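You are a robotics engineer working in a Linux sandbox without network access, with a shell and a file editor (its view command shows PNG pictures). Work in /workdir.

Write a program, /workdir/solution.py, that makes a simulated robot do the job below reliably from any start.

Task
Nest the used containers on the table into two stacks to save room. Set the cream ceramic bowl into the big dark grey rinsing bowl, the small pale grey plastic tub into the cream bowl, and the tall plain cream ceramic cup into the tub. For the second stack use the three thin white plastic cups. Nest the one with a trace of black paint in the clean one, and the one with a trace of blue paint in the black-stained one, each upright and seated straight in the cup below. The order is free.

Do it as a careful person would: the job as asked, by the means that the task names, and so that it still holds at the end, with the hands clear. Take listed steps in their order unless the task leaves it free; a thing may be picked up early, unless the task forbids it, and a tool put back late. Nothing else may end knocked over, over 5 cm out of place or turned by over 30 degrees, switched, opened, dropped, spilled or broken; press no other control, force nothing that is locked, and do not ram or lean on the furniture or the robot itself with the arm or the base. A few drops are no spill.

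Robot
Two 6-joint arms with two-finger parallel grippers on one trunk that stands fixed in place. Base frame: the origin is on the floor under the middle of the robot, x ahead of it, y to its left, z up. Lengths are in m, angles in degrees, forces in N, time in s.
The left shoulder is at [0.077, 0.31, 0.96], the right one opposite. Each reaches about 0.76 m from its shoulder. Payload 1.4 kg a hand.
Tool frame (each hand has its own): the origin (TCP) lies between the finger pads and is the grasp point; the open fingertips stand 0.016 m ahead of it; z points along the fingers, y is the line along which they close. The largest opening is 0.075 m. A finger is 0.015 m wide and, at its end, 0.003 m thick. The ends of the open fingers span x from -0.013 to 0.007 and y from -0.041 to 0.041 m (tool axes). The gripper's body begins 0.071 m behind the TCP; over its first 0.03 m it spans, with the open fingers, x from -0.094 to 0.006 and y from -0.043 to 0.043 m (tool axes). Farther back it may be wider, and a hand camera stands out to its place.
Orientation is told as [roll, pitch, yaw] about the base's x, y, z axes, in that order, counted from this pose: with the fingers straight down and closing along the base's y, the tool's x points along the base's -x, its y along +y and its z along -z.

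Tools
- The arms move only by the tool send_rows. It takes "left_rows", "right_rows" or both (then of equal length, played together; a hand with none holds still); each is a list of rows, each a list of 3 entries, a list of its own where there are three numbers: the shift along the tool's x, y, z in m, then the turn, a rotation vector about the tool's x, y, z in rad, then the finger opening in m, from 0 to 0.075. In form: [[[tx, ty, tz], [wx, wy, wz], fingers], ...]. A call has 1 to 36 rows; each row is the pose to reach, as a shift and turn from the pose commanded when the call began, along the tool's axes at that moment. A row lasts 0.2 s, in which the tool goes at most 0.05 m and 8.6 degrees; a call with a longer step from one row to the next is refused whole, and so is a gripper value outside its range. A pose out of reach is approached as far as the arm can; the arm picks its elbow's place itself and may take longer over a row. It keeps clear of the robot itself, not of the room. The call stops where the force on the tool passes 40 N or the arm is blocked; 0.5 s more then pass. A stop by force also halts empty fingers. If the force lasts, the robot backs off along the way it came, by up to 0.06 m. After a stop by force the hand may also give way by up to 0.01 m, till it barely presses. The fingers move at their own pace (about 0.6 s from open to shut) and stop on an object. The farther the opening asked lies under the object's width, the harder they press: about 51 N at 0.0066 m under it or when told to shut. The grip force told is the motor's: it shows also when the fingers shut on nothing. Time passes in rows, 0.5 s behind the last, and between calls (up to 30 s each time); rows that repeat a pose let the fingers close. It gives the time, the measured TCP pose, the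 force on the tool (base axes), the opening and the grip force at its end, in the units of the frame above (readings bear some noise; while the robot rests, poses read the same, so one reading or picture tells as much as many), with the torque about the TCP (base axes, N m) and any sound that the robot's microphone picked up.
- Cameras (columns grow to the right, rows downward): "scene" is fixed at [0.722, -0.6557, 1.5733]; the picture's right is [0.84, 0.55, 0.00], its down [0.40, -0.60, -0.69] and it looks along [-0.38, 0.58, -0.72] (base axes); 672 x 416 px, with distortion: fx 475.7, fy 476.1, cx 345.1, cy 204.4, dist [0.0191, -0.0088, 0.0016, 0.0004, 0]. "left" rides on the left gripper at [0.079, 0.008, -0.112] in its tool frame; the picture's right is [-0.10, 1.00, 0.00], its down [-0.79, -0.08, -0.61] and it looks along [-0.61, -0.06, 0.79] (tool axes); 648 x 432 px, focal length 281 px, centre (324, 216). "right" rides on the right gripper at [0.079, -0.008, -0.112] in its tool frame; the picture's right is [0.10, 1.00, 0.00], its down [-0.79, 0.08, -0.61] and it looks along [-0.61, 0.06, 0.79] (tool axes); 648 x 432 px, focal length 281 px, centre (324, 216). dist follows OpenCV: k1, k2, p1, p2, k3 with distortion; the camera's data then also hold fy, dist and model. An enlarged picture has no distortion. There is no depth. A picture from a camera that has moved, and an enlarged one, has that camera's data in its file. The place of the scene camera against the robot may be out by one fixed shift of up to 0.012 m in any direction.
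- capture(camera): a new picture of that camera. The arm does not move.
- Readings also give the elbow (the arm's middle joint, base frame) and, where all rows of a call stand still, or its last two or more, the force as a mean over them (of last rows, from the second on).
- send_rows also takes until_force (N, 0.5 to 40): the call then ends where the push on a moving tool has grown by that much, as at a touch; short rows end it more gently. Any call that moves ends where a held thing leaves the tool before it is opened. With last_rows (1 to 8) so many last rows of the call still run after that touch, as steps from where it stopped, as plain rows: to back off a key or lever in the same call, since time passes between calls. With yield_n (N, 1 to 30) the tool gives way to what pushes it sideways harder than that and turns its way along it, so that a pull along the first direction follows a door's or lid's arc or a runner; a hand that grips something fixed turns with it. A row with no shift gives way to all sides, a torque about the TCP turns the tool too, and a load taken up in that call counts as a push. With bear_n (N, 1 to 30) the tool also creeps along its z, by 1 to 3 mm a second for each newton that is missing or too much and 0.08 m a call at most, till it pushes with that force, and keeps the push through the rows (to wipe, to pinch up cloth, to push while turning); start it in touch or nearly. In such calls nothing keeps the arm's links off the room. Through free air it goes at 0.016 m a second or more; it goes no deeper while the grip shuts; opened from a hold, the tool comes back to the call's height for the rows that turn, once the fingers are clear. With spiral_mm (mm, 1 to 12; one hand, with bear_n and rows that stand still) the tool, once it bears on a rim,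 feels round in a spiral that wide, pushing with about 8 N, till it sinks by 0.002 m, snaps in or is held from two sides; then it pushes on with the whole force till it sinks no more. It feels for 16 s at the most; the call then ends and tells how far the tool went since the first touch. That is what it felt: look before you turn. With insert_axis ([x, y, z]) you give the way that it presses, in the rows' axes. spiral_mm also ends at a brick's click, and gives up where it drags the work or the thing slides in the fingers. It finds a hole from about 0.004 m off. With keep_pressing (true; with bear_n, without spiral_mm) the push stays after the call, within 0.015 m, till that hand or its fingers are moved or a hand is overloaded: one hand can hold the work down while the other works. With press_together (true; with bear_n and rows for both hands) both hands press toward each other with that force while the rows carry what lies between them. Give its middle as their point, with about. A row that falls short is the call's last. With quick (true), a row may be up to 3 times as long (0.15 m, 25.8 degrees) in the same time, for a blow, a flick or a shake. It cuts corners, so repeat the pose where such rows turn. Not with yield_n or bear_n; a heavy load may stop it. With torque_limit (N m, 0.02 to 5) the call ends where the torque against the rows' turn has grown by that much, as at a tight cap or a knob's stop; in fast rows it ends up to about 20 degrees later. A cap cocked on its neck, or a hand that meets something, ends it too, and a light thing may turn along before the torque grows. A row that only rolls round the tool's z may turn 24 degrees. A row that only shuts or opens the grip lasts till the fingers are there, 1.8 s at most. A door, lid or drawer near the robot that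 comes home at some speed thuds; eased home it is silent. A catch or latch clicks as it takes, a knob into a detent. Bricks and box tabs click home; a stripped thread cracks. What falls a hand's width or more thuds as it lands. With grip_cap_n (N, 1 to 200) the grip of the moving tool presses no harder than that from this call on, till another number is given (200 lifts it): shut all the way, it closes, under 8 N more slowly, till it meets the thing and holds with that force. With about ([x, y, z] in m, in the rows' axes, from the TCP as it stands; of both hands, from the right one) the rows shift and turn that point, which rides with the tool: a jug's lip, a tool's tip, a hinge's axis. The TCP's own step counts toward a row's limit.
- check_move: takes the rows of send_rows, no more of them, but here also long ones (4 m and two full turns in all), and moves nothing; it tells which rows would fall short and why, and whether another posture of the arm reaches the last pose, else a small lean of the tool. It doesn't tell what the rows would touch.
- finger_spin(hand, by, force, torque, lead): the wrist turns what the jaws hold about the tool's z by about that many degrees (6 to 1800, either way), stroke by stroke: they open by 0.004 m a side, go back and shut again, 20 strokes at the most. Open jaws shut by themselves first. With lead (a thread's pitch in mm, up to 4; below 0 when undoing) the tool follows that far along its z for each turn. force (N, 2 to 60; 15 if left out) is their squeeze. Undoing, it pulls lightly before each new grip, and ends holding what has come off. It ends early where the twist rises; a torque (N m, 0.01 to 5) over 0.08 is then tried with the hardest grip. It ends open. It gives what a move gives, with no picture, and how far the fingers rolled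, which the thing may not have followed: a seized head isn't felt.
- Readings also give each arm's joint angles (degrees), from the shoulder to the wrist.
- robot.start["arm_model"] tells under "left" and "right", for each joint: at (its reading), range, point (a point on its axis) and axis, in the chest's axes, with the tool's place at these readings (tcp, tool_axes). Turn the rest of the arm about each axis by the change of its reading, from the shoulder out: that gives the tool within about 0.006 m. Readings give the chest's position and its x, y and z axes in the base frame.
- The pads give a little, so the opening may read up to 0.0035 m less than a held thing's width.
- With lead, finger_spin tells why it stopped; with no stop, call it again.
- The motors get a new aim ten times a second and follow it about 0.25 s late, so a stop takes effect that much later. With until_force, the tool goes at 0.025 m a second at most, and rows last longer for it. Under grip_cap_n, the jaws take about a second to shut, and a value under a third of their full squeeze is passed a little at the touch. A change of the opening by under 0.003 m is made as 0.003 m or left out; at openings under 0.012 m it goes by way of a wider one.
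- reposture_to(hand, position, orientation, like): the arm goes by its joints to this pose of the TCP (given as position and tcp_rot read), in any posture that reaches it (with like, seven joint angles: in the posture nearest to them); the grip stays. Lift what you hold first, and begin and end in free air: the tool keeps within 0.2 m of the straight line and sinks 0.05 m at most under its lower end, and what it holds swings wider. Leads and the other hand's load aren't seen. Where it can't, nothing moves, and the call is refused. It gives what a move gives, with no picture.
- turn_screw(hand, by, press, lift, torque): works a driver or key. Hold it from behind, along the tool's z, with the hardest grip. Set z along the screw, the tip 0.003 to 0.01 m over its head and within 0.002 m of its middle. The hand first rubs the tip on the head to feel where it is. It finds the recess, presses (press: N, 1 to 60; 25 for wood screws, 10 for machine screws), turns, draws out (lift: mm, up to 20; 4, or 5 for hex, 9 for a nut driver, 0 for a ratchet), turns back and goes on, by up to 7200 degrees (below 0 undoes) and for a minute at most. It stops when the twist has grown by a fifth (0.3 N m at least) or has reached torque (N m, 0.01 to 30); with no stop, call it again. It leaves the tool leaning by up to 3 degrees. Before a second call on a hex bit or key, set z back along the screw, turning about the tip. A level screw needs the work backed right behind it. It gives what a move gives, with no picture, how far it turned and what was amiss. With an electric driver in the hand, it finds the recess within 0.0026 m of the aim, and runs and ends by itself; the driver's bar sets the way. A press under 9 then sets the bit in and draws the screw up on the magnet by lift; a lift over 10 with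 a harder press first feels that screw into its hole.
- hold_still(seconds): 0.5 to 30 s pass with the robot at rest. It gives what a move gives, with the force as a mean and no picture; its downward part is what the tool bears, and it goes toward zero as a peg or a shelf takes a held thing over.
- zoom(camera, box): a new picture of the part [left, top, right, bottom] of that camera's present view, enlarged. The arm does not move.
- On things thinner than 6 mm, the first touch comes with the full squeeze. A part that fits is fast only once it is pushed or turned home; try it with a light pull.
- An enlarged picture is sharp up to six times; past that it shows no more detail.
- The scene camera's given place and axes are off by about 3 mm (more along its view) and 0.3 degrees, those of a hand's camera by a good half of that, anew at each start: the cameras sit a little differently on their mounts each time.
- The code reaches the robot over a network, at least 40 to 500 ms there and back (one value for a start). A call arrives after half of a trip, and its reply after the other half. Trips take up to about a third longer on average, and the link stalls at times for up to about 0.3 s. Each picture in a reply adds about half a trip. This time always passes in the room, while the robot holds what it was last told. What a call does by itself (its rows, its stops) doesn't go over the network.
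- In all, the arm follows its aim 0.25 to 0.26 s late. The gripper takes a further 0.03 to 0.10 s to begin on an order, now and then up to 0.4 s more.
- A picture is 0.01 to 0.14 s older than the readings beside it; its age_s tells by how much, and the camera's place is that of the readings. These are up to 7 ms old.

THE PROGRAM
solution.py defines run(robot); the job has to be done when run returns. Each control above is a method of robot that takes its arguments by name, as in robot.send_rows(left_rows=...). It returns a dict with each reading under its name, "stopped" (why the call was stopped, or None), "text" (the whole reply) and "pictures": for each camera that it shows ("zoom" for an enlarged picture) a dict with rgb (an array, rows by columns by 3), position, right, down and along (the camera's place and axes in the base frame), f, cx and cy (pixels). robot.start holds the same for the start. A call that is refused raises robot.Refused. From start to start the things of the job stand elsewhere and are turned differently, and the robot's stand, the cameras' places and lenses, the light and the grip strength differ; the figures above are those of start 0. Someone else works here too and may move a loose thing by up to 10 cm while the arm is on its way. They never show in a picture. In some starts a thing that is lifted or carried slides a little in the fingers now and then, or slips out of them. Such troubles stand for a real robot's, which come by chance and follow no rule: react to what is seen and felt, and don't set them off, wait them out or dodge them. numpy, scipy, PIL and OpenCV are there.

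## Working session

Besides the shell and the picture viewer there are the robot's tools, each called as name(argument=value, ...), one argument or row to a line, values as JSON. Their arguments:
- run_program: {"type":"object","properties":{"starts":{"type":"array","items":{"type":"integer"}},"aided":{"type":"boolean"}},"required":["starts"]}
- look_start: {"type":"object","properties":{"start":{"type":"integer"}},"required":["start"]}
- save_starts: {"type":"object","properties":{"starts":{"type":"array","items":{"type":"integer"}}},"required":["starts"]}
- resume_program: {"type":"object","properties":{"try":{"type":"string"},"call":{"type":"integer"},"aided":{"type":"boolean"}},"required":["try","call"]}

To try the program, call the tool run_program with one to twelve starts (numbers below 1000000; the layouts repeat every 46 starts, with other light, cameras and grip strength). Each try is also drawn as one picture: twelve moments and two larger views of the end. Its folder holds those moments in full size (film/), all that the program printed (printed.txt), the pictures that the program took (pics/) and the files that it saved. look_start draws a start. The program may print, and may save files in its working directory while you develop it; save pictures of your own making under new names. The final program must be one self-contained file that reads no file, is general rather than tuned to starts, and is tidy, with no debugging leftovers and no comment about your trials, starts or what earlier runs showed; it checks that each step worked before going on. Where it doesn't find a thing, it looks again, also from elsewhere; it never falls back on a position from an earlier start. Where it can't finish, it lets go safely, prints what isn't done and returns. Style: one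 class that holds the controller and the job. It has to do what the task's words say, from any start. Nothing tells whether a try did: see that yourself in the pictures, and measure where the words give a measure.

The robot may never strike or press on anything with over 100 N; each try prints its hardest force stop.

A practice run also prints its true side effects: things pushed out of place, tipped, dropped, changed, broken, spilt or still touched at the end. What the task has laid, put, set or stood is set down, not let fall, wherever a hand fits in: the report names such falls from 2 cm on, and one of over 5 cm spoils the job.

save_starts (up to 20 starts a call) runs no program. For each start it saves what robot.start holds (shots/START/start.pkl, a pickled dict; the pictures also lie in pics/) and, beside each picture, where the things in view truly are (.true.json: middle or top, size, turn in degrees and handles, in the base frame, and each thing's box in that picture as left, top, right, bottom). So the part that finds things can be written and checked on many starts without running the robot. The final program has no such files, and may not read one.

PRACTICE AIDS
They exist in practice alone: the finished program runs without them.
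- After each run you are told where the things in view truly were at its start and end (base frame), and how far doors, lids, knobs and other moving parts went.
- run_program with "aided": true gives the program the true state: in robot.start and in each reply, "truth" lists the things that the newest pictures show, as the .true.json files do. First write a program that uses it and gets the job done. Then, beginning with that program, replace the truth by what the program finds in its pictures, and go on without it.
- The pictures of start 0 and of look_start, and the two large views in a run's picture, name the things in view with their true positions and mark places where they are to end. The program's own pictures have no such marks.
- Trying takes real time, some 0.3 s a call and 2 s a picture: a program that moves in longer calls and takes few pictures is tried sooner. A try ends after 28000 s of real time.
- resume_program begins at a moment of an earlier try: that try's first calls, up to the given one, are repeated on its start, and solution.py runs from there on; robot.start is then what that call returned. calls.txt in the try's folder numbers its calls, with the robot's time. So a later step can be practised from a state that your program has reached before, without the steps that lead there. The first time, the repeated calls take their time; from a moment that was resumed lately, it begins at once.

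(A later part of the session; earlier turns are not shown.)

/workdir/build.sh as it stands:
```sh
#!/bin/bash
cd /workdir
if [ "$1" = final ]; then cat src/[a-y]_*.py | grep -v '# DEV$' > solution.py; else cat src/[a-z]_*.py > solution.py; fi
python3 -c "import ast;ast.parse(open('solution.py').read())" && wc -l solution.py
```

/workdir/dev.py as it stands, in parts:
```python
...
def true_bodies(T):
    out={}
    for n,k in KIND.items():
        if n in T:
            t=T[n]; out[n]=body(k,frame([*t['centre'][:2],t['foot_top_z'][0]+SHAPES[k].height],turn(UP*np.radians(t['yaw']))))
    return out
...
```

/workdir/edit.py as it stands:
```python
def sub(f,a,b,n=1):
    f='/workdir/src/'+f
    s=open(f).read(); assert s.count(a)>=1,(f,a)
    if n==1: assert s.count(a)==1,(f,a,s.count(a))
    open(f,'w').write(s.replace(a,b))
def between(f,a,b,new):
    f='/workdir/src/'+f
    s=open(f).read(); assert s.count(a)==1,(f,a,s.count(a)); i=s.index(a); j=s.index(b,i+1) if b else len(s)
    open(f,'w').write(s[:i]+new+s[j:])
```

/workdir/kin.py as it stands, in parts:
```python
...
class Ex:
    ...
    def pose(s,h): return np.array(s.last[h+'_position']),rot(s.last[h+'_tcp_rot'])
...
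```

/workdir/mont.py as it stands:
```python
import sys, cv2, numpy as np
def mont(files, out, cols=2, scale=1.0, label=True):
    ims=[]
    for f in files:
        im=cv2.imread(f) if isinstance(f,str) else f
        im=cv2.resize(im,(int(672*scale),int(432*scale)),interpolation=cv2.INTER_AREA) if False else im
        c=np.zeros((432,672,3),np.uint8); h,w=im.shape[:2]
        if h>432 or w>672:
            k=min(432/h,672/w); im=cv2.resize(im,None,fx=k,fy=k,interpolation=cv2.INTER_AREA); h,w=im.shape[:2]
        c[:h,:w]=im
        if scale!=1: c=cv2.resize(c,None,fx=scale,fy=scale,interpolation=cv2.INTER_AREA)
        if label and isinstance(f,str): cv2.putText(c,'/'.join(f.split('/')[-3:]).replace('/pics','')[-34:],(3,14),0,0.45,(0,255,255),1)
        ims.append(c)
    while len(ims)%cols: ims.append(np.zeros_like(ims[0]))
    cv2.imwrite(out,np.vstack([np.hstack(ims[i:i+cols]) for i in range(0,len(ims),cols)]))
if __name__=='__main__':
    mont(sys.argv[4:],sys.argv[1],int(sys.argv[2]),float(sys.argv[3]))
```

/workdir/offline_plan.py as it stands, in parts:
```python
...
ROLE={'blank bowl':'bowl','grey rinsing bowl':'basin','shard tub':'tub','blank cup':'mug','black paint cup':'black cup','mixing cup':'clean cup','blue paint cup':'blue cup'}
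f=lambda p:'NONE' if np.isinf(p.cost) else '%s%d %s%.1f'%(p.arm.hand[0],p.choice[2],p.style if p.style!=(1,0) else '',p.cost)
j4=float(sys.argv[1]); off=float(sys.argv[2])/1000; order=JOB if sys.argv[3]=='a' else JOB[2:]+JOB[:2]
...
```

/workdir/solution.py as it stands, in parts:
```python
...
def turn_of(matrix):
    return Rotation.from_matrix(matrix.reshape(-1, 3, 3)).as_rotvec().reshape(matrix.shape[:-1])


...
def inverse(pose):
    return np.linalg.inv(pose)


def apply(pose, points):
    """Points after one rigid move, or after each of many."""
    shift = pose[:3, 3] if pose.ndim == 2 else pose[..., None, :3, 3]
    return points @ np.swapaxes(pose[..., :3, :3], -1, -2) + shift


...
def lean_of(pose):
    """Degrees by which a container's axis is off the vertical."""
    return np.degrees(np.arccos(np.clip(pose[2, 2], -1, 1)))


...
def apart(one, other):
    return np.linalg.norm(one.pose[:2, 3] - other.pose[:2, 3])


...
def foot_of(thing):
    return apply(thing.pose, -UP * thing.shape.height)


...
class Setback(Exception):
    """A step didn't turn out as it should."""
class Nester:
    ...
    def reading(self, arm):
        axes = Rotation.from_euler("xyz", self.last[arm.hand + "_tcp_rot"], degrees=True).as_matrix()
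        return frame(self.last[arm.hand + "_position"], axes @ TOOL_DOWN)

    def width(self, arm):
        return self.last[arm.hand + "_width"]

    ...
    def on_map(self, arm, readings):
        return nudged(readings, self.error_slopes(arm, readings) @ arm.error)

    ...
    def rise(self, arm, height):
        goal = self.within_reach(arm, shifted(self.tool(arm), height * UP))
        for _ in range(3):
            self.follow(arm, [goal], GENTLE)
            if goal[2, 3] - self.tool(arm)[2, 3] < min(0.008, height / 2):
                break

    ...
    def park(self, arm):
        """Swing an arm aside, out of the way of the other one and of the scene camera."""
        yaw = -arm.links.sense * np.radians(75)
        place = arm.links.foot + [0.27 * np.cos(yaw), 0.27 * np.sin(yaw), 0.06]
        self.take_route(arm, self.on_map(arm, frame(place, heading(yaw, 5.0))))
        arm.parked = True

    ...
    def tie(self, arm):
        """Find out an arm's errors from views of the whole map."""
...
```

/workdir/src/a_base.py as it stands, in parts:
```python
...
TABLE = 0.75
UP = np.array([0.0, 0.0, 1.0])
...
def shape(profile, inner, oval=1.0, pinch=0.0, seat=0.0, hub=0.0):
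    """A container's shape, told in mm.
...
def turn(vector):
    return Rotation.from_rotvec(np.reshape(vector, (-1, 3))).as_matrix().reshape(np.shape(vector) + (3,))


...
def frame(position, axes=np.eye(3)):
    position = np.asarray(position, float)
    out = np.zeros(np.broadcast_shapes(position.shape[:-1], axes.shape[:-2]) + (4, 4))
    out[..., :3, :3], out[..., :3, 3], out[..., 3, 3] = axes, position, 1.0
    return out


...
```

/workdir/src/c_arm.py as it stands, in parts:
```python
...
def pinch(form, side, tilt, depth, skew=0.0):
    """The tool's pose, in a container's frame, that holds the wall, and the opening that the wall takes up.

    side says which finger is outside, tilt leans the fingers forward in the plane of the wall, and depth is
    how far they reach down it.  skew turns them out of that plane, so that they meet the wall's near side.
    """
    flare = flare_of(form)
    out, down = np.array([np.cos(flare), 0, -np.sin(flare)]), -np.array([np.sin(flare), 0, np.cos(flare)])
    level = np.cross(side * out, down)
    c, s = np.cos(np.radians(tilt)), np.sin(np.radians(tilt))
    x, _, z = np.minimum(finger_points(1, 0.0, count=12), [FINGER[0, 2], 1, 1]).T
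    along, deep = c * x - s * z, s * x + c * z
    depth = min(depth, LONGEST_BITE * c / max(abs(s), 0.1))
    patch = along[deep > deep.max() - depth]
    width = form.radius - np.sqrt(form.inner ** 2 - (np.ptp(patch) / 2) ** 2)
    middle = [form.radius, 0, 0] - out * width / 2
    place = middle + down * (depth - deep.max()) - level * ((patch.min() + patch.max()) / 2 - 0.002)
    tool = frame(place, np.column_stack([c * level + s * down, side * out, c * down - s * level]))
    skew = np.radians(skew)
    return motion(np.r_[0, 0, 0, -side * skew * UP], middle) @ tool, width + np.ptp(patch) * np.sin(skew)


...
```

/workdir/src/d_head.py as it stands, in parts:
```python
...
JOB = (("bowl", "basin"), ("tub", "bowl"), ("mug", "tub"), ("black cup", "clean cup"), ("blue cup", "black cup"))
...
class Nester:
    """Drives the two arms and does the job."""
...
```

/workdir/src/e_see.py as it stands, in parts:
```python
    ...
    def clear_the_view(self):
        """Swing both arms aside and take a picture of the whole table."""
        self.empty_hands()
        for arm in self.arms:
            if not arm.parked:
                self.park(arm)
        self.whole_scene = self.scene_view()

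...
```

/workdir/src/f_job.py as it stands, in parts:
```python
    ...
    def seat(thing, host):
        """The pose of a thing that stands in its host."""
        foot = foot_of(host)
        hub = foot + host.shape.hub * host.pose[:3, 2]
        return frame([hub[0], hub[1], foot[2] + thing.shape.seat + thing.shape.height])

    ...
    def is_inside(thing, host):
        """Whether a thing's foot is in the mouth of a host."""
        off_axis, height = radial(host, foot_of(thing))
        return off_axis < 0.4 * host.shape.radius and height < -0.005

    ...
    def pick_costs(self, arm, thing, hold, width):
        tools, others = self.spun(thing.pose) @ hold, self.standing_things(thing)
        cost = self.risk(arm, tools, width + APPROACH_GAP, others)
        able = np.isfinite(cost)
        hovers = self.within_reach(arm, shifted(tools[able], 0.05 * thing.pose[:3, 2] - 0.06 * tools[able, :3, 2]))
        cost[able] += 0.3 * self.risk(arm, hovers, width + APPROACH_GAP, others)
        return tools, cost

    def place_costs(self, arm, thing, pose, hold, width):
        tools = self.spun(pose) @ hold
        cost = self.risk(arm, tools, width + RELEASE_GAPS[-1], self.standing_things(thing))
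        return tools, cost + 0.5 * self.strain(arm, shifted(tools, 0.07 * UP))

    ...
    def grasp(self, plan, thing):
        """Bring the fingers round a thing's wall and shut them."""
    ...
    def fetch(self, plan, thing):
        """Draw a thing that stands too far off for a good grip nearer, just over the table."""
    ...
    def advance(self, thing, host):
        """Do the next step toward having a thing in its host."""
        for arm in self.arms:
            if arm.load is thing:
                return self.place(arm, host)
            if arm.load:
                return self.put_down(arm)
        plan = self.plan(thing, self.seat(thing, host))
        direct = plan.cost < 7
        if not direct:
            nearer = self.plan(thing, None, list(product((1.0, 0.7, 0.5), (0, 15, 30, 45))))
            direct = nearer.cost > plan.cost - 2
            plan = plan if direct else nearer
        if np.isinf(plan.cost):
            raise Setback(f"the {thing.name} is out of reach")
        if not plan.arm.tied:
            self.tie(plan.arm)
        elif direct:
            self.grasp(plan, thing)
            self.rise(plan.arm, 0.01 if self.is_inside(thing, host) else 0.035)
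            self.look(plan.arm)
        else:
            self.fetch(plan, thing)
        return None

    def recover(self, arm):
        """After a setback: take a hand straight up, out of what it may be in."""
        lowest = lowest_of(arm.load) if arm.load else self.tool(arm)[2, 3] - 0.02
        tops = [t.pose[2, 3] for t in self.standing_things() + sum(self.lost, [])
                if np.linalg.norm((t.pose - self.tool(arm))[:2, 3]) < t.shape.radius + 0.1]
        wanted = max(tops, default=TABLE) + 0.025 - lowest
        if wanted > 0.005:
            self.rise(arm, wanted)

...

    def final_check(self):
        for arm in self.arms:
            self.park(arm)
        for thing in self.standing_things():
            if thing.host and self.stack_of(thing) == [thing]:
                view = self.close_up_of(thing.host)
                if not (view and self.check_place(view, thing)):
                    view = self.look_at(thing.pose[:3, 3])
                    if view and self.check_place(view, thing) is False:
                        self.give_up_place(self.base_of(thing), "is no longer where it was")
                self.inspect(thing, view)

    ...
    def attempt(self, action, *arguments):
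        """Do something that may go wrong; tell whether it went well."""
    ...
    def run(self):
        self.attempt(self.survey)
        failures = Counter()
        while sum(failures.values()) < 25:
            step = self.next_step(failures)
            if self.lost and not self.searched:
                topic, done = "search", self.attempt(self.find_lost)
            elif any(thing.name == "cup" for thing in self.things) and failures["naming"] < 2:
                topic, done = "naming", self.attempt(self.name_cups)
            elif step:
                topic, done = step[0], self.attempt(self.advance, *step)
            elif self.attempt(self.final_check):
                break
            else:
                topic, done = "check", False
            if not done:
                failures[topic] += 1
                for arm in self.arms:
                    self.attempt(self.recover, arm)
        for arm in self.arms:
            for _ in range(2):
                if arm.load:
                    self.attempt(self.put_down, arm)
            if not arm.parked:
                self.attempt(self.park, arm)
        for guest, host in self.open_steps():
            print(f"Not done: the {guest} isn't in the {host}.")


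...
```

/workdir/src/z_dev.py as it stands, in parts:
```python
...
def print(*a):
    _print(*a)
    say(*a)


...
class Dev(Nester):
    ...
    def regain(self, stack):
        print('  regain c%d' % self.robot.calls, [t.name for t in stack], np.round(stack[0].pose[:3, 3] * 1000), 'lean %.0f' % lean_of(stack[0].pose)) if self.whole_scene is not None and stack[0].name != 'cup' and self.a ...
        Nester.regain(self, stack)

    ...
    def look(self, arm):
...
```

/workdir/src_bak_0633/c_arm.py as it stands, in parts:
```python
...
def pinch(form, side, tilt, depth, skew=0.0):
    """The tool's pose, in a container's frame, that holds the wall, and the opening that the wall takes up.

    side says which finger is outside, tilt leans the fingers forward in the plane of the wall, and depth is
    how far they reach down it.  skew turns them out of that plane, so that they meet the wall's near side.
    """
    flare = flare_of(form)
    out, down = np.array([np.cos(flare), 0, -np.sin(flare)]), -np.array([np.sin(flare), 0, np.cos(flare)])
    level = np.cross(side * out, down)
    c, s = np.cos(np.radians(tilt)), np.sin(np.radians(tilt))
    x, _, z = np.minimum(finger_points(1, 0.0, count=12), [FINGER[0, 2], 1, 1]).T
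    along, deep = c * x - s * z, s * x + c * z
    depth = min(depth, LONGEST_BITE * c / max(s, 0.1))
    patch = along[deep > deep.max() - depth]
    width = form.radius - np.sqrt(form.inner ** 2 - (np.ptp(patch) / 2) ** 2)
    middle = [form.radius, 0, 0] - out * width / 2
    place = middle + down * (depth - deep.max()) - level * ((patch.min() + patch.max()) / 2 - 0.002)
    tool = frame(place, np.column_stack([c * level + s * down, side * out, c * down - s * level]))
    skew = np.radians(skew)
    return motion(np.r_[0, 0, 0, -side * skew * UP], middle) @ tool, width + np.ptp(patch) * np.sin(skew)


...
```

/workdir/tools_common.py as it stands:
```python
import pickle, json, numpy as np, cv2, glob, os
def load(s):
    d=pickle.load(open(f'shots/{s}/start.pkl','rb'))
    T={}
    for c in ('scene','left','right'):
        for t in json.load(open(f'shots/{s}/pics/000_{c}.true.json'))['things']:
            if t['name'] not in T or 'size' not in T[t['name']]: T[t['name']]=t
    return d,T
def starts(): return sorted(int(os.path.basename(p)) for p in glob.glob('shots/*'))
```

```bash
cd /workdir && sed -i "s/'%s%d %s%.1f'%(p.arm.hand\[0\],p.choice\[2\],p.style if p.style!=(1,0) else '',p.cost)/'%s%d %.1f'%(p.arm.hand[0],p.choice[2],p.cost)/" offline_plan.py && cat > lying_plan.py <<'EOF'
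exec(open('/workdir/dev.py').read())
class Fake:
    def __init__(s,d): s.start=d
ROLE={'blank bowl':'bowl','grey rinsing bowl':'basin','shard tub':'tub','blank cup':'mug','black paint cup':'black cup','mixing cup':'clean cup','blue paint cup':'blue cup'}
d,T=load(12); n=Nester(Fake(d)); B={ROLE[k]:v for k,v in true_bodies(T).items()}; n.things=list(B.values()); n.lost=[]
for g,h in JOB[:2]: B[g].pose=n.seat(B[g],B[h]); B[g].host=B[h]
m=B['mug']
for xy in ((0.6,-0.1),(0.68,-0.1),(0.74,-0.15)):
  for yaw in range(0,360,30):
    ax=turn(UP*np.radians(yaw))@turn([0,np.radians(88.7),0])
    m.pose=frame(np.r_[xy,TABLE+0.041]+0.04*ax[:,2],ax)
    res=[]
    for arm,tilt,side in product(n.arms,range(-70,71,10),(-1,1)):
        hold,w=pinch(m.shape,side,tilt,m.shape.pinch)
        t,c=n.pick_costs(arm,m,hold,w)
        if np.isfinite(c.min()):
            res.append((c.min()+n.place_costs(arm,m,n.seat(m,B['tub']),hold,w)[1].min(),c.min(),c.min()+n.place_costs(arm,m,frame([0.55,-0.1,TABLE+m.shape.height]),hold,w)[1].min(),arm.hand[0],tilt,c.argmin()*5))
    f=lambda k:'none' if not res or np.isinf(min(r[k] for r in res)) else '%.1f %s'%(min(r[k] for r in res),min(res,key=lambda r:r[k])[3:])
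    print(xy,yaw,'| direct',f(0),'| pick',f(1),'| table',f(2))
EOF
python3 lying_plan.py | sed 's/np.int64//g'
```

```text
<string>:597: RuntimeWarning: invalid value encountered in sqrt
numpy/linalg/_linalg.py:2431: RuntimeWarning: invalid value encountered in det
  r = _umath_linalg.det(a, signature=signature)
Traceback (most recent call last):
  File "/workdir/lying_plan.py", line 15, in <module>
    t,c=n.pick_costs(arm,m,hold,w)
        ~~~~~~~~~~~~^^^^^^^^^^^^^^
  File "<string>", line 1290, in pick_costs
  File "<string>", line 1256, in risk
  File "<string>", line 792, in strain
  File "<string>", line 780, in as_read
  File "<string>", line 770, in error_slopes
  File "<string>", line 762, in nearness
  File "<string>", line 103, in twist_between
  File "<string>", line 65, in turn_of
  File "scipy/spatial/transform/_rotation.pyx", line 1159, in scipy.spatial.transform._rotation.Rotation.from_matrix
numpy.linalg.LinAlgError: SVD did not converge
```

```bash
cd /workdir && python3 - <<'EOF'
from edit import *
sub('c_arm.py','LONGEST_BITE * c / max(abs(s), 0.1))','LONGEST_BITE * c / max(s, 0.1))')
EOF
sed -i 's/range(-70,71,10)/range(-20,71,10)/' lying_plan.py; python3 lying_plan.py | sed 's/np.int64//g'
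```

```text
(0.6, -0.1) 0 | direct none | pick none | table none
(0.6, -0.1) 30 | direct none | pick none | table none
(0.6, -0.1) 60 | direct 2.3 ('l', 70, (215)) | pick 2.3 ('l', 70, (215)) | table 5.0 ('l', 70, (215))
(0.6, -0.1) 90 | direct 2.4 ('l', 60, (230)) | pick 2.3 ('l', 60, (230)) | table 3.9 ('l', 60, (230))
(0.6, -0.1) 120 | direct none | pick none | table none
(0.6, -0.1) 150 | direct none | pick none | table none
(0.6, -0.1) 180 | direct 6.2 ('r', 60, (195)) | pick 6.0 ('r', 60, (195)) | table 6.3 ('r', 60, (195))
(0.6, -0.1) 210 | direct 1.1 ('l', 70, (135)) | pick 1.1 ('l', 70, (135)) | table 3.9 ('l', 60, (135))
(0.6, -0.1) 240 | direct 1.9 ('r', 60, (150)) | pick 1.7 ('r', 60, (150)) | table 2.6 ('r', 60, (150))
(0.6, -0.1) 270 | direct 1.1 ('r', 70, (275)) | pick 0.6 ('r', 70, (115)) | table 1.2 ('r', 60, (270))
(0.6, -0.1) 300 | direct 1.1 ('r', 70, (140)) | pick 0.5 ('r', 70, (140)) | table 1.9 ('r', 60, (150))
(0.6, -0.1) 330 | direct none | pick none | table none
(0.68, -0.1) 0 | direct none | pick none | table none
(0.68, -0.1) 30 | direct none | pick none | table none
(0.68, -0.1) 60 | direct none | pick none | table none
(0.68, -0.1) 90 | direct 1.2 ('l', 70, (205)) | pick 1.2 ('l', 70, (205)) | table 3.6 ('l', 60, (205))
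(0.68, -0.1) 120 | direct 3.1 ('r', 70, (225)) | pick 2.7 ('r', 70, (225)) | table 3.8 ('r', 60, (220))
(0.68, -0.1) 150 | direct 6.0 ('r', 70, (230)) | pick 5.6 ('r', 70, (230)) | table 6.8 ('r', 70, (230))
(0.68, -0.1) 180 | direct 2.4 ('r', 50, (195)) | pick 2.3 ('r', 50, (195)) | table 2.3 ('r', 50, (195))
(0.68, -0.1) 210 | direct 2.4 ('l', 70, (155)) | pick 2.4 ('l', 70, (155)) | table 3.6 ('r', -20, (155))
(0.68, -0.1) 240 | direct 1.3 ('r', 60, (160)) | pick 0.9 ('r', 70, (160)) | table 2.0 ('r', 60, (160))
(0.68, -0.1) 270 | direct 1.0 ('r', 60, (140)) | pick 0.5 ('r', 70, (145)) | table 1.7 ('r', 60, (140))
(0.68, -0.1) 300 | direct 2.3 ('r', 70, (165)) | pick 1.7 ('r', 70, (165)) | table 3.6 ('r', 70, (165))
(0.68, -0.1) 330 | direct none | pick none | table none
(0.74, -0.15) 0 | direct none | pick none | table none
(0.74, -0.15) 30 | direct none | pick none | table none
(0.74, -0.15) 60 | direct none | pick none | table none
(0.74, -0.15) 90 | direct none | pick none | table none
(0.74, -0.15) 120 | direct 1.3 ('r', 70, (210)) | pick 0.9 ('r', 70, (210)) | table 2.1 ('r', 70, (210))
(0.74, -0.15) 150 | direct 1.3 ('r', 70, (200)) | pick 0.9 ('r', 70, (200)) | table 1.7 ('r', 60, (200))
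(0.74, -0.15) 180 | direct 3.1 ('r', 40, (195)) | pick 2.5 ('r', -20, (150)) | table 3.0 ('r', 40, (195))
(0.74, -0.15) 210 | direct 2.0 ('r', 50, (165)) | pick 1.9 ('r', 50, (165)) | table 2.4 ('r', 40, (170))
(0.74, -0.15) 240 | direct 1.5 ('r', 70, (150)) | pick 0.9 ('r', 70, (150)) | table 2.1 ('r', 60, (145))
(0.74, -0.15) 270 | direct 1.2 ('r', 70, (160)) | pick 0.6 ('r', 70, (160)) | table 2.5 ('r', 70, (160))
(0.74, -0.15) 300 | direct none | pick none | table none
(0.74, -0.15) 330 | direct none | pick none | table none
```

```bash
cd /workdir && python3 - <<'EOF'
from edit import *
between('f_job.py','''        plan = self.plan(thing, self.seat(thing, host))
        direct''','''    def recover(self, arm):''','''        plan = self.plan(thing, self.seat(thing, host))
        fallen = lean_of(thing.pose) > 12
        direct = plan.cost < 7 or fallen or foot_of(thing)[2] > TABLE + 0.008
        if not direct:
            nearer = self.plan(thing, None, list(product((1.0, 0.7, 0.5), (0, 15, 30, 45))))
            direct = nearer.cost > plan.cost - 2
            plan = plan if direct else nearer
        if np.isinf(plan.cost):
            raise Setback(f"the {thing.name} is out of reach")
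        if not plan.arm.tied:
            self.tie(plan.arm)
        elif direct:
            self.grasp(plan, thing)
            self.rise(plan.arm, 0.01 if self.is_inside(thing, host) else 0.035)
            if fallen:
                self.lift_clear(plan.arm)
            self.look(plan.arm)
        else:
            self.fetch(plan, thing)
        return None

''')
sub('f_job.py','''    def recover(self, arm):
        """After a setback: take a hand straight up, out of what it may be in."""''','''    def lift_clear(self, arm):
        """Take a hand straight up, out of what it or its load may be in."""''')
sub('f_job.py','self.attempt(self.recover, arm)','self.attempt(self.lift_clear, arm)')
sub('f_job.py','''    def final_check(self):
        for arm in self.arms:
            self.park(arm)
''','''    def final_check(self):
        self.clear_the_view()
''')
sub('z_dev.py','''    def recover(self, arm):
        if arm.hand == 'left':
            print('  at c%d t%.0f' % (self.robot.calls, self.last['clock']))
        Nester.recover(self, arm)
''','''    def attempt(self, action, *a):
        ok = Nester.attempt(self, action, *a)
        if not ok:
            print('  at c%d t%.0f' % (self.robot.calls, self.last['clock']))
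        return ok
''')
sub('z_dev.py',"        print('  regain c%d' % self.robot.calls, [t.name for t in stack], np.round(stack[0].pose[:3, 3] * 1000), 'lean %.0f' % lean_of(stack[0].pose)) if self.whole_scene is not None and stack[0].name != 'cup' and self.arms[0].tied + self.arms[1].tied else None\n",
"""        if self.arms[0].tied + self.arms[1].tied:
            x = self.robot.truth.get(stack[0].name, (0, dict(centre=[0, 0, 0], tilt=0)))[1]
            print('  regain c%d' % self.robot.calls, [t.name for t in stack], np.round(apply(stack[0].pose, -UP * stack[0].shape.height / 2) * 1000), 'lean %.0f' % lean_of(stack[0].pose), 'truth', x['centre'], x['tilt'])
""")
EOF
cat > exp_inject.py <<'EOF'


class Inject(Dev):
    """Lets each carried thing go once, somewhere on its way, to exercise the recovery."""
    due = None
    def survey(self):
        Dev.survey(self)
        self.rng = np.random.default_rng(int(abs(self.last['right_position'][0]) * 1e5 + abs(self.things[0].pose[0, 3]) * 1e4))
        self.done = set()

    def place(self, arm, host):
        thing = arm.load
        self.due = None
        if thing not in self.done and self.rng.random() < CHANCE[thing.kind]:
            self.due = (host, self.rng.uniform(0.0, 1.0) ** 1.3 * apart(thing, host) + 0.004)
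        self.done.add(thing)
        try:
            Dev.place(self, arm, host)
        finally:
            self.due = None

    def send(self, arm, readings):
        if self.due and arm.load:
            host, dist = self.due
            poses = self.on_map(arm, readings) @ arm.grip
            near = np.flatnonzero(np.linalg.norm(poses[:, :2, 3] - host.pose[:2, 3], axis=1) < dist)
            if len(near) and near[0] < 30:
                k = near[0] + 1
                part = readings[np.minimum(np.arange(k + 5), len(readings) - 1)]
                w = self.width(arm)
                rows = [[s[:3, 3].tolist(), turn_of(s[:3, :3]).tolist(), w + 0.012 if k <= i < k + 2 else 0.0] for i, s in enumerate(inverse(self.reading(arm)) @ part)]
                self.last = self.robot.send_rows(**{arm.hand + '_rows': rows})
                print('INJECT', arm.load.name, 'at %.0f from host' % (dist * 1000), 'c', self.robot.calls)
                self.due = None
                return Dev.send(self, arm, np.array([self.reading(arm)] * 2))
        return Dev.send(self, arm, readings)


CHANCE = dict(bowl=0.7, tub=0.8, mug=0.8, cup=0.7)
Dev = Inject
EOF
./build.sh && cat exp_inject.py >> solution.py
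```

```text
1804 solution.py
```

run_program(
  starts=[64,92,93,94,95],
  aided=true,
)

```text
start 64: the program ran to its end; ended at 0 s after 0 calls; force stops 0; side effects: none; picture: runs/025_start64/film.png
truly, at the start (base frame, m): blank bowl middle [0.421, 0.235, 0.778], turned -89.0 degrees; grey rinsing bowl middle [0.456, -0.008, 0.782], turned 73.0 degrees; shard tub middle [0.58, 0.2, 0.78], turned -90.0 degrees; blank cup middle [0.7, -0.24, 0.795], turned -18.0 degrees; black paint cup middle [0.396, -0.286, 0.778], turned -78.0 degrees; mixing cup middle [0.535, -0.191, 0.778], turned 178.0 degrees; blue paint cup middle [0.552, -0.325, 0.778], turned 102.0 degrees
truly, at the end (base frame, m): blank bowl middle [0.421, 0.235, 0.778], turned -89.0 degrees; grey rinsing bowl middle [0.456, -0.008, 0.782], turned 73.0 degrees; shard tub middle [0.58, 0.2, 0.78], turned -90.0 degrees; blank cup middle [0.7, -0.24, 0.795], turned -18.0 degrees; black paint cup middle [0.396, -0.286, 0.778], turned -78.0 degrees; mixing cup middle [0.535, -0.191, 0.778], turned 178.0 degrees; blue paint cup middle [0.552, -0.325, 0.778], turned 102.0 degrees
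CRASH RecursionError: maximum recursion depth exceeded
END [] truth []
END t0 calls 0 cpu 0

start 92: the program ran to its end; ended at 0 s after 0 calls; force stops 0; side effects: none; picture: runs/025_start92/film.png
truly, at the start (base frame, m): blank bowl middle [0.415, 0.238, 0.778], turned 136.0 degrees; grey rinsing bowl middle [0.399, 0.018, 0.782], turned -172.0 degrees; shard tub middle [0.58, 0.2, 0.78], turned -90.0 degrees; blank cup middle [0.722, -0.139, 0.795], turned 28.0 degrees; black paint cup middle [0.366, -0.374, 0.778], turned 39.0 degrees; mixing cup middle [0.384, -0.209, 0.778], turned -2.0 degrees; blue paint cup middle [0.506, -0.307, 0.778], turned 109.0 degrees
truly, at the end (base frame, m): blank bowl middle [0.415, 0.238, 0.778], turned 136.0 degrees; grey rinsing bowl middle [0.399, 0.018, 0.782], turned -172.0 degrees; shard tub middle [0.58, 0.2, 0.78], turned -90.0 degrees; blank cup middle [0.722, -0.139, 0.795], turned 28.0 degrees; black paint cup middle [0.366, -0.374, 0.778], turned 39.0 degrees; mixing cup middle [0.384, -0.209, 0.778], turned -2.0 degrees; blue paint cup middle [0.506, -0.307, 0.778], turned 109.0 degrees
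CRASH RecursionError: maximum recursion depth exceeded
END [] truth []
END t0 calls 0 cpu 0

start 93: the program ran to its end; ended at 0 s after 0 calls; force stops 0; side effects: none; picture: runs/025_start93/film.png
truly, at the start (base frame, m): blank bowl middle [0.388, 0.277, 0.778], turned 175.0 degrees; grey rinsing bowl middle [0.398, 0.077, 0.782], turned -90.0 degrees; shard tub middle [0.53, 0.25, 0.78], turned -90.0 degrees; blank cup middle [0.68, -0.031, 0.795], turned 58.0 degrees; black paint cup middle [0.379, -0.169, 0.778], turned -26.0 degrees; mixing cup middle [0.506, -0.126, 0.778], turned 59.0 degrees; blue paint cup middle [0.423, -0.317, 0.778], turned 79.0 degrees; kitchen scale tare button middle [0.618, 0.219, 0.769], slid to -0.0 (shut 0.0, open 0.002); wooden stirring stick middle [0.65, 0.16, 0.754], turned 0.0 degrees
truly, at the end (base frame, m): blank bowl middle [0.388, 0.277, 0.778], turned 175.0 degrees; grey rinsing bowl middle [0.398, 0.077, 0.782], turned -90.0 degrees; shard tub middle [0.53, 0.25, 0.78], turned -90.0 degrees; blank cup middle [0.68, -0.031, 0.795], turned 58.0 degrees; black paint cup middle [0.379, -0.169, 0.778], turned -26.0 degrees; mixing cup middle [0.506, -0.126, 0.778], turned 59.0 degrees; blue paint cup middle [0.423, -0.317, 0.778], turned 79.0 degrees; kitchen scale tare button middle [0.618, 0.219, 0.769], slid to -0.0 (shut 0.0, open 0.002); wooden stirring stick middle [0.65, 0.16, 0.754], turned 0.0 degrees
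truly, parts that move: kitchen scale tare button slides from 0 (shut) to 2 (open) mm: -0 at the start, -0 to -0 on the way, -0 at the end
CRASH RecursionError: maximum recursion depth exceeded
END [] truth []
END t0 calls 0 cpu 0

start 94: the program ran to its end; ended at 0 s after 0 calls; force stops 0; side effects: none; picture: runs/025_start94/film.png
truly, at the start (base frame, m): blank bowl middle [0.413, 0.242, 0.778], turned 147.0 degrees; grey rinsing bowl middle [0.425, -0.087, 0.782], turned -16.0 degrees; shard tub middle [0.58, 0.15, 0.78], turned -90.0 degrees; blank cup middle [0.696, -0.097, 0.795], turned 172.0 degrees; black paint cup middle [0.469, -0.426, 0.778], turned 162.0 degrees; mixing cup middle [0.5, -0.305, 0.778], turned -148.0 degrees; blue paint cup middle [0.56, -0.453, 0.778], turned -95.0 degrees
truly, at the end (base frame, m): blank bowl middle [0.413, 0.242, 0.778], turned 147.0 degrees; grey rinsing bowl middle [0.425, -0.087, 0.782], turned -16.0 degrees; shard tub middle [0.58, 0.15, 0.78], turned -90.0 degrees; blank cup middle [0.696, -0.097, 0.795], turned 172.0 degrees; black paint cup middle [0.469, -0.426, 0.778], turned 162.0 degrees; mixing cup middle [0.5, -0.305, 0.778], turned -148.0 degrees; blue paint cup middle [0.56, -0.453, 0.778], turned -95.0 degrees
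CRASH RecursionError: maximum recursion depth exceeded
END [] truth []
END t0 calls 0 cpu 0

start 95: the program ran to its end; ended at 0 s after 0 calls; force stops 0; side effects: none; picture: runs/025_start95/film.png
truly, at the start (base frame, m): blank bowl middle [0.436, 0.278, 0.778], turned 178.0 degrees; grey rinsing bowl middle [0.487, -0.016, 0.782], turned -7.0 degrees; shard tub middle [0.58, 0.2, 0.78], turned -90.0 degrees; blank cup middle [0.706, -0.213, 0.795], turned -81.0 degrees; black paint cup middle [0.483, -0.295, 0.778], turned -83.0 degrees; mixing cup middle [0.567, -0.183, 0.778], turned 159.0 degrees; blue paint cup middle [0.575, -0.319, 0.778], turned -93.0 degrees
truly, at the end (base frame, m): blank bowl middle [0.436, 0.278, 0.778], turned 178.0 degrees; grey rinsing bowl middle [0.487, -0.016, 0.782], turned -7.0 degrees; shard tub middle [0.58, 0.2, 0.78], turned -90.0 degrees; blank cup middle [0.706, -0.213, 0.795], turned -81.0 degrees; black paint cup middle [0.483, -0.295, 0.778], turned -83.0 degrees; mixing cup middle [0.567, -0.183, 0.778], turned 159.0 degrees; blue paint cup middle [0.575, -0.319, 0.778], turned -93.0 degrees
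CRASH RecursionError: maximum recursion depth exceeded
END [] truth []
END t0 calls 0 cpu 0
```

```bash
cd /workdir && sed -i 's/Dev\.survey(self)/super().survey()/; s/Dev\.place(self, /super().place(/; s/Dev\.send(self, /super().send(/' exp_inject.py && ./build.sh && cat exp_inject.py >> solution.py
```

```text
1804 solution.py
```

run_program(
  starts=[64,92,93,94,95],
  aided=true,
)

```text
start 64: the program ran to its end; ended at 595 s after 370 calls; force stops 0; side effects: none; picture: runs/026_start64/film.png
truly, at the start (base frame, m): blank bowl middle [0.421, 0.235, 0.778], turned -89.0 degrees; grey rinsing bowl middle [0.456, -0.008, 0.782], turned 73.0 degrees; shard tub middle [0.58, 0.2, 0.78], turned -90.0 degrees; blank cup middle [0.7, -0.24, 0.795], turned -18.0 degrees; black paint cup middle [0.396, -0.286, 0.778], turned -78.0 degrees; mixing cup middle [0.535, -0.191, 0.778], turned 178.0 degrees; blue paint cup middle [0.552, -0.325, 0.778], turned 102.0 degrees
truly, at the end (base frame, m): blank bowl middle [0.455, -0.011, 0.786], turned -134.0 degrees; grey rinsing bowl middle [0.456, -0.009, 0.782], turned 72.0 degrees; shard tub middle [0.459, -0.007, 0.803], turned -36.0 degrees; blank cup middle [0.457, -0.008, 0.822], turned 14.0 degrees; black paint cup middle [0.537, -0.186, 0.822], turned -64.0 degrees; mixing cup middle [0.536, -0.19, 0.778], turned 178.0 degrees; blue paint cup middle [0.552, -0.325, 0.778], turned 102.0 degrees; blank tile middle [0.45, -0.65, 0.754], turned -90.0 degrees
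truly, parts that move: kitchen scale tare button slides from 0 (shut) to 2 (open) mm: -0 at the start, -0 to -0 on the way, -0 at the end; lilac turntable turns from 0 (shut) to 360 (open) degrees: -0 at the start, -0 to -0 on the way, -0 at the end
INJECT tub at 71 from host c 68
Setback: the tub slipped out of the fingers.
  at c69 t101
INJECT black cup at 14 from host c 148
Setback: the black cup slipped out of the fingers.
  at c149 t240
  regain c179 ['black cup'] [ 537. -190.  824.] lean 34 truth [0.537, -0.186, 0.822] 34
  regain c211 ['tub'] [460. -16. 815.] lean 72 truth [0.461, -0.011, 0.812] 72
Setback: the plastic cups can't be told apart.
  at c235 t401
Setback: the plastic cups can't be told apart.
  at c259 t430
INJECT mug at 307 from host c 314
Setback: the mug slipped out of the fingers.
  at c315 t515
  regain c323 ['mug'] [ 675. -228.  798.] lean 0 truth [0.674, -0.225, 0.795] 0
Not done: the black cup isn't in the clean cup.
Not done: the blue cup isn't in the black cup.
END [('bowl', 3.8), ('tub', 1.5), ('mug', 7.4)] truth [('bowl', 3), ('tub', 8), ('mug', 8), ('black', 34)]
END t594 calls 370 cpu 115

start 92: the program ran to its end; ended at 559 s after 337 calls; force stops 0; side effects: water bowl tipped; water bowl was pushed out of place; picture: runs/026_start92/film.png
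truly, at the start (base frame, m): blank bowl middle [0.415, 0.238, 0.778], turned 136.0 degrees; grey rinsing bowl middle [0.399, 0.018, 0.782], turned -172.0 degrees; shard tub middle [0.58, 0.2, 0.78], turned -90.0 degrees; blank cup middle [0.722, -0.139, 0.795], turned 28.0 degrees; black paint cup middle [0.366, -0.374, 0.778], turned 39.0 degrees; mixing cup middle [0.384, -0.209, 0.778], turned -2.0 degrees; blue paint cup middle [0.506, -0.307, 0.778], turned 109.0 degrees
truly, at the end (base frame, m): blank bowl middle [0.418, 0.088, 0.799], turned -179.0 degrees; grey rinsing bowl middle [0.453, 0.072, 0.815], turned -143.0 degrees; shard tub middle [0.58, 0.2, 0.78], turned -90.0 degrees; blank cup middle [0.722, -0.139, 0.795], turned 28.0 degrees; black paint cup middle [0.387, -0.209, 0.809], turned 68.0 degrees; mixing cup middle [0.387, -0.209, 0.778], turned -4.0 degrees; blue paint cup middle [0.386, -0.208, 0.841], turned 115.0 degrees; blank tile middle [0.45, -0.65, 0.754], turned -90.0 degrees
truly, parts that move: kitchen scale tare button slides from 0 (shut) to 2 (open) mm: -0 at the start, -0 to -0 on the way, -0 at the end; lilac turntable turns from 0 (shut) to 360 (open) degrees: -0 at the start, -0 to -0 on the way, -0 at the end
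INJECT bowl at 64 from host c 30
Setback: the bowl slipped out of the fingers.
  at c31 t53
  regain c47 ['basin'] [398.  22. 782.] lean 0 truth [0.415, 0.037, 0.812] 60
  regain c59 ['bowl'] [421.  84. 794.] lean 8 truth [0.421, 0.078, 0.796] 8
Setback: the basin is no longer where it was.
  at c81 t117
Setback: the bowl is no longer where it was.
  at c101 t146
  regain c126 ['bowl'] [423.  89. 801.] lean 51 truth [0.418, 0.088, 0.799] 8
INJECT blue cup at 6 from host c 235
Setback: the blue cup slipped out of the fingers.
  at c236 t369
  regain c259 ['blue cup'] [ 384. -204.  841.] lean 1 truth [0.384, -0.209, 0.841] 2
Not done: the bowl isn't in the basin.
Not done: the tub isn't in the bowl.
Not done: the mug isn't in the tub.
END [('black', 0.0), ('blue', 0.0)] truth [('bowl', 8), ('basin', 59)]
END t558 calls 337 cpu 129

start 93: the program ran to its end; ended at 1059 s after 605 calls; force stops 0; side effects: black cup tipped; water bowl was pushed out of place; blank cup was dropped, not set down; shard tub was dropped, not set down; shard tub was let fall 8 cm into its place; picture: runs/026_start93/film.png
truly, at the start (base frame, m): blank bowl middle [0.388, 0.277, 0.778], turned 175.0 degrees; grey rinsing bowl middle [0.398, 0.077, 0.782], turned -90.0 degrees; shard tub middle [0.53, 0.25, 0.78], turned -90.0 degrees; blank cup middle [0.68, -0.031, 0.795], turned 58.0 degrees; black paint cup middle [0.379, -0.169, 0.778], turned -26.0 degrees; mixing cup middle [0.506, -0.126, 0.778], turned 59.0 degrees; blue paint cup middle [0.423, -0.317, 0.778], turned 79.0 degrees; kitchen scale tare button middle [0.618, 0.219, 0.769], slid to -0.0 (shut 0.0, open 0.002); wooden stirring stick middle [0.65, 0.16, 0.754], turned 0.0 degrees
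truly, at the end (base frame, m): blank bowl middle [0.45, -0.009, 0.785], turned 69.0 degrees; grey rinsing bowl middle [0.45, -0.01, 0.782], turned -34.0 degrees; shard tub middle [0.449, -0.009, 0.802], turned -86.0 degrees; blank cup middle [0.306, -0.128, 0.791], turned 142.0 degrees; black paint cup middle [-0.406, -0.796, 0.031], turned 75.0 degrees; mixing cup middle [0.506, -0.126, 0.778], turned 59.0 degrees; blue paint cup middle [0.423, -0.317, 0.778], turned 79.0 degrees; blank tile middle [0.4, -0.6, 0.754], turned -90.0 degrees; blank tile middle [0.4, -0.73, 0.754], turned -90.0 degrees
truly, parts that move: kitchen scale tare button slides from 0 (shut) to 2 (open) mm: -0 at the start, -0 to -0 on the way, -0 at the end; lilac turntable turns from 0 (shut) to 360 (open) degrees: -0 at the start, -0 to -0 on the way, -0 at the end
INJECT bowl at 94 from host c 41
Setback: the bowl slipped out of the fingers.
  at c42 t68
  regain c48 ['bowl'] [408. 174. 777.] lean 0 truth [0.412, 0.179, 0.778] 0
  regain c49 ['basin'] [442. -12. 777.] lean 0 truth [0.448, -0.006, 0.782] 0
Setback: the bowl is no longer where it was.
  at c61 t93
  regain c74 ['bowl'] [380. 239. 777.] lean 0 truth [0.384, 0.244, 0.778] 0
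INJECT tub at 24 from host c 132
Setback: the tub slipped out of the fingers.
  at c133 t197
  regain c151 ['tub'] [448. -11. 799.] lean 8 truth [0.451, -0.006, 0.803] 9
INJECT mug at 99 from host c 195
Setback: the mug slipped out of the fingers.
  at c196 t300
  regain c208 ['black cup'] [ 375. -174.  777.] lean 0 truth [-0.406, -0.796, 0.031] 83
Setback: the cup is no longer where it was.
  at c264 t420
  regain c289 ['cup'] [446. -16. 779.] lean 45 truth [0, 0, 0] 0
Setback: the black cup is no longer where it was.
  at c378 t618
  regain c412 ['black cup'] [441. -10. 776.] lean 41 truth [-0.406, -0.796, 0.031] 83
Setback: the black cup is no longer where it was.
  at c489 t842
  regain c520 ['black cup'] [432.  -5. 772.] lean 41 truth [-0.406, -0.796, 0.031] 83
Setback: the black cup is out of reach.
  at c600 t1048
Setback: the black cup is out of reach.
  at c600 t1048
Setback: the black cup is out of reach.
  at c600 t1048
Setback: the black cup is out of reach.
  at c600 t1048
Not done: the mug isn't in the tub.
Not done: the black cup isn't in the clean cup.
Not done: the blue cup isn't in the black cup.
END [('bowl', 0.7), ('tub', 3.1)] truth [('tub', 3), ('mug', 88), ('black', 83)]
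END t1059 calls 605 cpu 275

start 94: the program ran to its end; ended at 643 s after 425 calls; force stops 0; side effects: blue cup tipped; shard tub was dropped, not set down; shard tub was let fall 7 cm into its place; picture: runs/026_start94/film.png
truly, at the start (base frame, m): blank bowl middle [0.413, 0.242, 0.778], turned 147.0 degrees; grey rinsing bowl middle [0.425, -0.087, 0.782], turned -16.0 degrees; shard tub middle [0.58, 0.15, 0.78], turned -90.0 degrees; blank cup middle [0.696, -0.097, 0.795], turned 172.0 degrees; black paint cup middle [0.469, -0.426, 0.778], turned 162.0 degrees; mixing cup middle [0.5, -0.305, 0.778], turned -148.0 degrees; blue paint cup middle [0.56, -0.453, 0.778], turned -95.0 degrees
truly, at the end (base frame, m): blank bowl middle [0.426, -0.09, 0.785], turned 89.0 degrees; grey rinsing bowl middle [0.425, -0.09, 0.782], turned -14.0 degrees; shard tub middle [0.426, -0.091, 0.802], turned -56.0 degrees; blank cup middle [0.425, -0.09, 0.821], turned -175.0 degrees; black paint cup middle [0.502, -0.304, 0.81], turned 177.0 degrees; mixing cup middle [0.502, -0.304, 0.778], turned -149.0 degrees; blue paint cup middle [0.489, -0.443, 0.781], turned -86.0 degrees; blank tile middle [0.45, -0.7, 0.754], turned -90.0 degrees
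truly, parts that move: kitchen scale tare button slides from 0 (shut) to 2 (open) mm: -0 at the start, -0 to -0 on the way, -0 at the end; lilac turntable turns from 0 (shut) to 360 (open) degrees: -0 at the start, -0 to -0 on the way, -0 at the end
Setback: the tub is no longer where it was.
  at c65 t88
  regain c76 ['tub'] [516.  88. 781.] lean 0 truth [0.515, 0.085, 0.78] 0
INJECT tub at 47 from host c 95
Setback: the tub slipped out of the fingers.
  at c96 t137
  regain c117 ['tub'] [433. -81. 806.] lean 43 truth [0.423, -0.085, 0.803] 10
Setback: the tub is no longer where it was.
  at c121 t171
  regain c140 ['tub'] [423. -82. 800.] lean 9 truth [0.423, -0.085, 0.803] 10
INJECT mug at 61 from host c 185
Setback: the mug slipped out of the fingers.
  at c186 t271
  regain c200 ['mug'] [387. -90. 853.] lean 24 truth [0.391, -0.092, 0.851] 24
INJECT blue cup at 138 from host c 294
Setback: the blue cup slipped out of the fingers.
  at c295 t411
  regain c349 ['blue cup'] [929. 344. 774.] lean 0 truth [0.489, -0.443, 0.781] 83
Setback: the cup is no longer where it was.
  at c353 t516
  regain c409 ['cup'] [930. 417. 774.] lean 0 truth [0, 0, 0] 0
Setback: the plastic cups can't be told apart.
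  at c420 t634
Not done: the black cup isn't in the clean cup.
Not done: the blue cup isn't in the black cup.
END [('bowl', 2.6), ('black', 0.0), ('tub', 3.0), ('mug', 2.9)] truth [('bowl', 1), ('tub', 3), ('mug', 3), ('blue', 83)]
END t642 calls 425 cpu 122

start 95: the program ran to its end; ended at 829 s after 491 calls; force stops 0; side effects: water bowl was pushed out of place; blank cup was dropped, not set down; picture: runs/026_start95/film.png
truly, at the start (base frame, m): blank bowl middle [0.436, 0.278, 0.778], turned 178.0 degrees; grey rinsing bowl middle [0.487, -0.016, 0.782], turned -7.0 degrees; shard tub middle [0.58, 0.2, 0.78], turned -90.0 degrees; blank cup middle [0.706, -0.213, 0.795], turned -81.0 degrees; black paint cup middle [0.483, -0.295, 0.778], turned -83.0 degrees; mixing cup middle [0.567, -0.183, 0.778], turned 159.0 degrees; blue paint cup middle [0.575, -0.319, 0.778], turned -93.0 degrees
truly, at the end (base frame, m): blank bowl middle [0.483, -0.094, 0.787], turned 146.0 degrees; grey rinsing bowl middle [0.48, -0.094, 0.782], turned -11.0 degrees; shard tub middle [0.481, -0.093, 0.804], turned -179.0 degrees; blank cup middle [0.349, -0.257, 0.791], turned -28.0 degrees; black paint cup middle [0.581, -0.191, 0.821], turned -69.0 degrees; mixing cup middle [0.579, -0.195, 0.778], turned 160.0 degrees; blue paint cup middle [0.575, -0.319, 0.778], turned -93.0 degrees; blank tile middle [0.45, -0.65, 0.754], turned -90.0 degrees
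truly, parts that move: lilac turntable turns from 0 (shut) to 360 (open) degrees: -0 at the start, -0 to -0 on the way, -0 at the end; kitchen scale tare button slides from 0 (shut) to 2 (open) mm: -0 at the start, -0 to -0 on the way, -0 at the end
  regain c29 ['cup'] [ 575. -315.  777.] lean 0 truth [0, 0, 0] 0
INJECT bowl at 92 from host c 51
Setback: the bowl slipped out of the fingers.
  at c52 t74
  regain c58 ['basin'] [472. -97. 779.] lean 0 truth [0.473, -0.101, 0.782] 0
  regain c59 ['bowl'] [509.  78. 777.] lean 0 truth [0.511, 0.075, 0.778] 0
INJECT tub at 181 from host c 119
Setback: the tub slipped out of the fingers.
  at c120 t180
  regain c130 ['tub'] [628.  49. 779.] lean 0 truth [0.63, 0.045, 0.78] 0
INJECT mug at 106 from host c 189
Setback: the mug slipped out of the fingers.
  at c190 t295
INJECT black cup at 26 from host c 252
Setback: the black cup slipped out of the fingers.
  at c253 t415
  regain c271 ['black cup'] [475. -89. 796.] lean 24 truth [0.571, -0.184, 0.823] 28
Setback: the clean cup is no longer where it was.
  at c341 t576
  regain c368 ['clean cup'] [ 568. -179.  823.] lean 29 truth [0.569, -0.187, 0.779] 3
Setback: the plastic cups can't be told apart.
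  at c440 t755
Setback: the tub doesn't sit straight.
  at c451 t773
Not done: the mug isn't in the tub.
Not done: the black cup isn't in the clean cup.
Not done: the blue cup isn't in the black cup.
END [('bowl', 2.3), ('tub', 2.0)] truth [('bowl', 2), ('tub', 2), ('mug', 88), ('black', 27)]
END t828 calls 491 cpu 194
```

```bash
cd /workdir && ls runs/026_start94/v3[0-4]*.jpg runs/026_start95/v19*.jpg runs/026_start95/v2[0-2]*.jpg runs/026_start93/v2[0-4]*.jpg | sed 's/runs.026_start//; s/.jpg//' | tr '\n' ' '
```

```text
93/v217 93/v220 93/v222 93/v234 93/v237 93/v241 93/v243 93/v246 93/v248 94/v308 94/v310 94/v312 94/v328 94/v331 94/v334 94/v336 94/v341 94/v343 94/v346 94/v349 95/v200 95/v203 95/v206 95/v218 95/v220 95/v222 95/v224 95/v228 ls: cannot access 'runs/026_start95/v19*.jpg': No such file or directory
```

```bash
cd /workdir && python3 mont.py pics/m.png 3 0.8 runs/026_start94/v{308,310,312}.jpg runs/026_start95/v{200,203,218}.jpg runs/026_start93/v{217,220,234}.jpg
```

```text
(no output)
```

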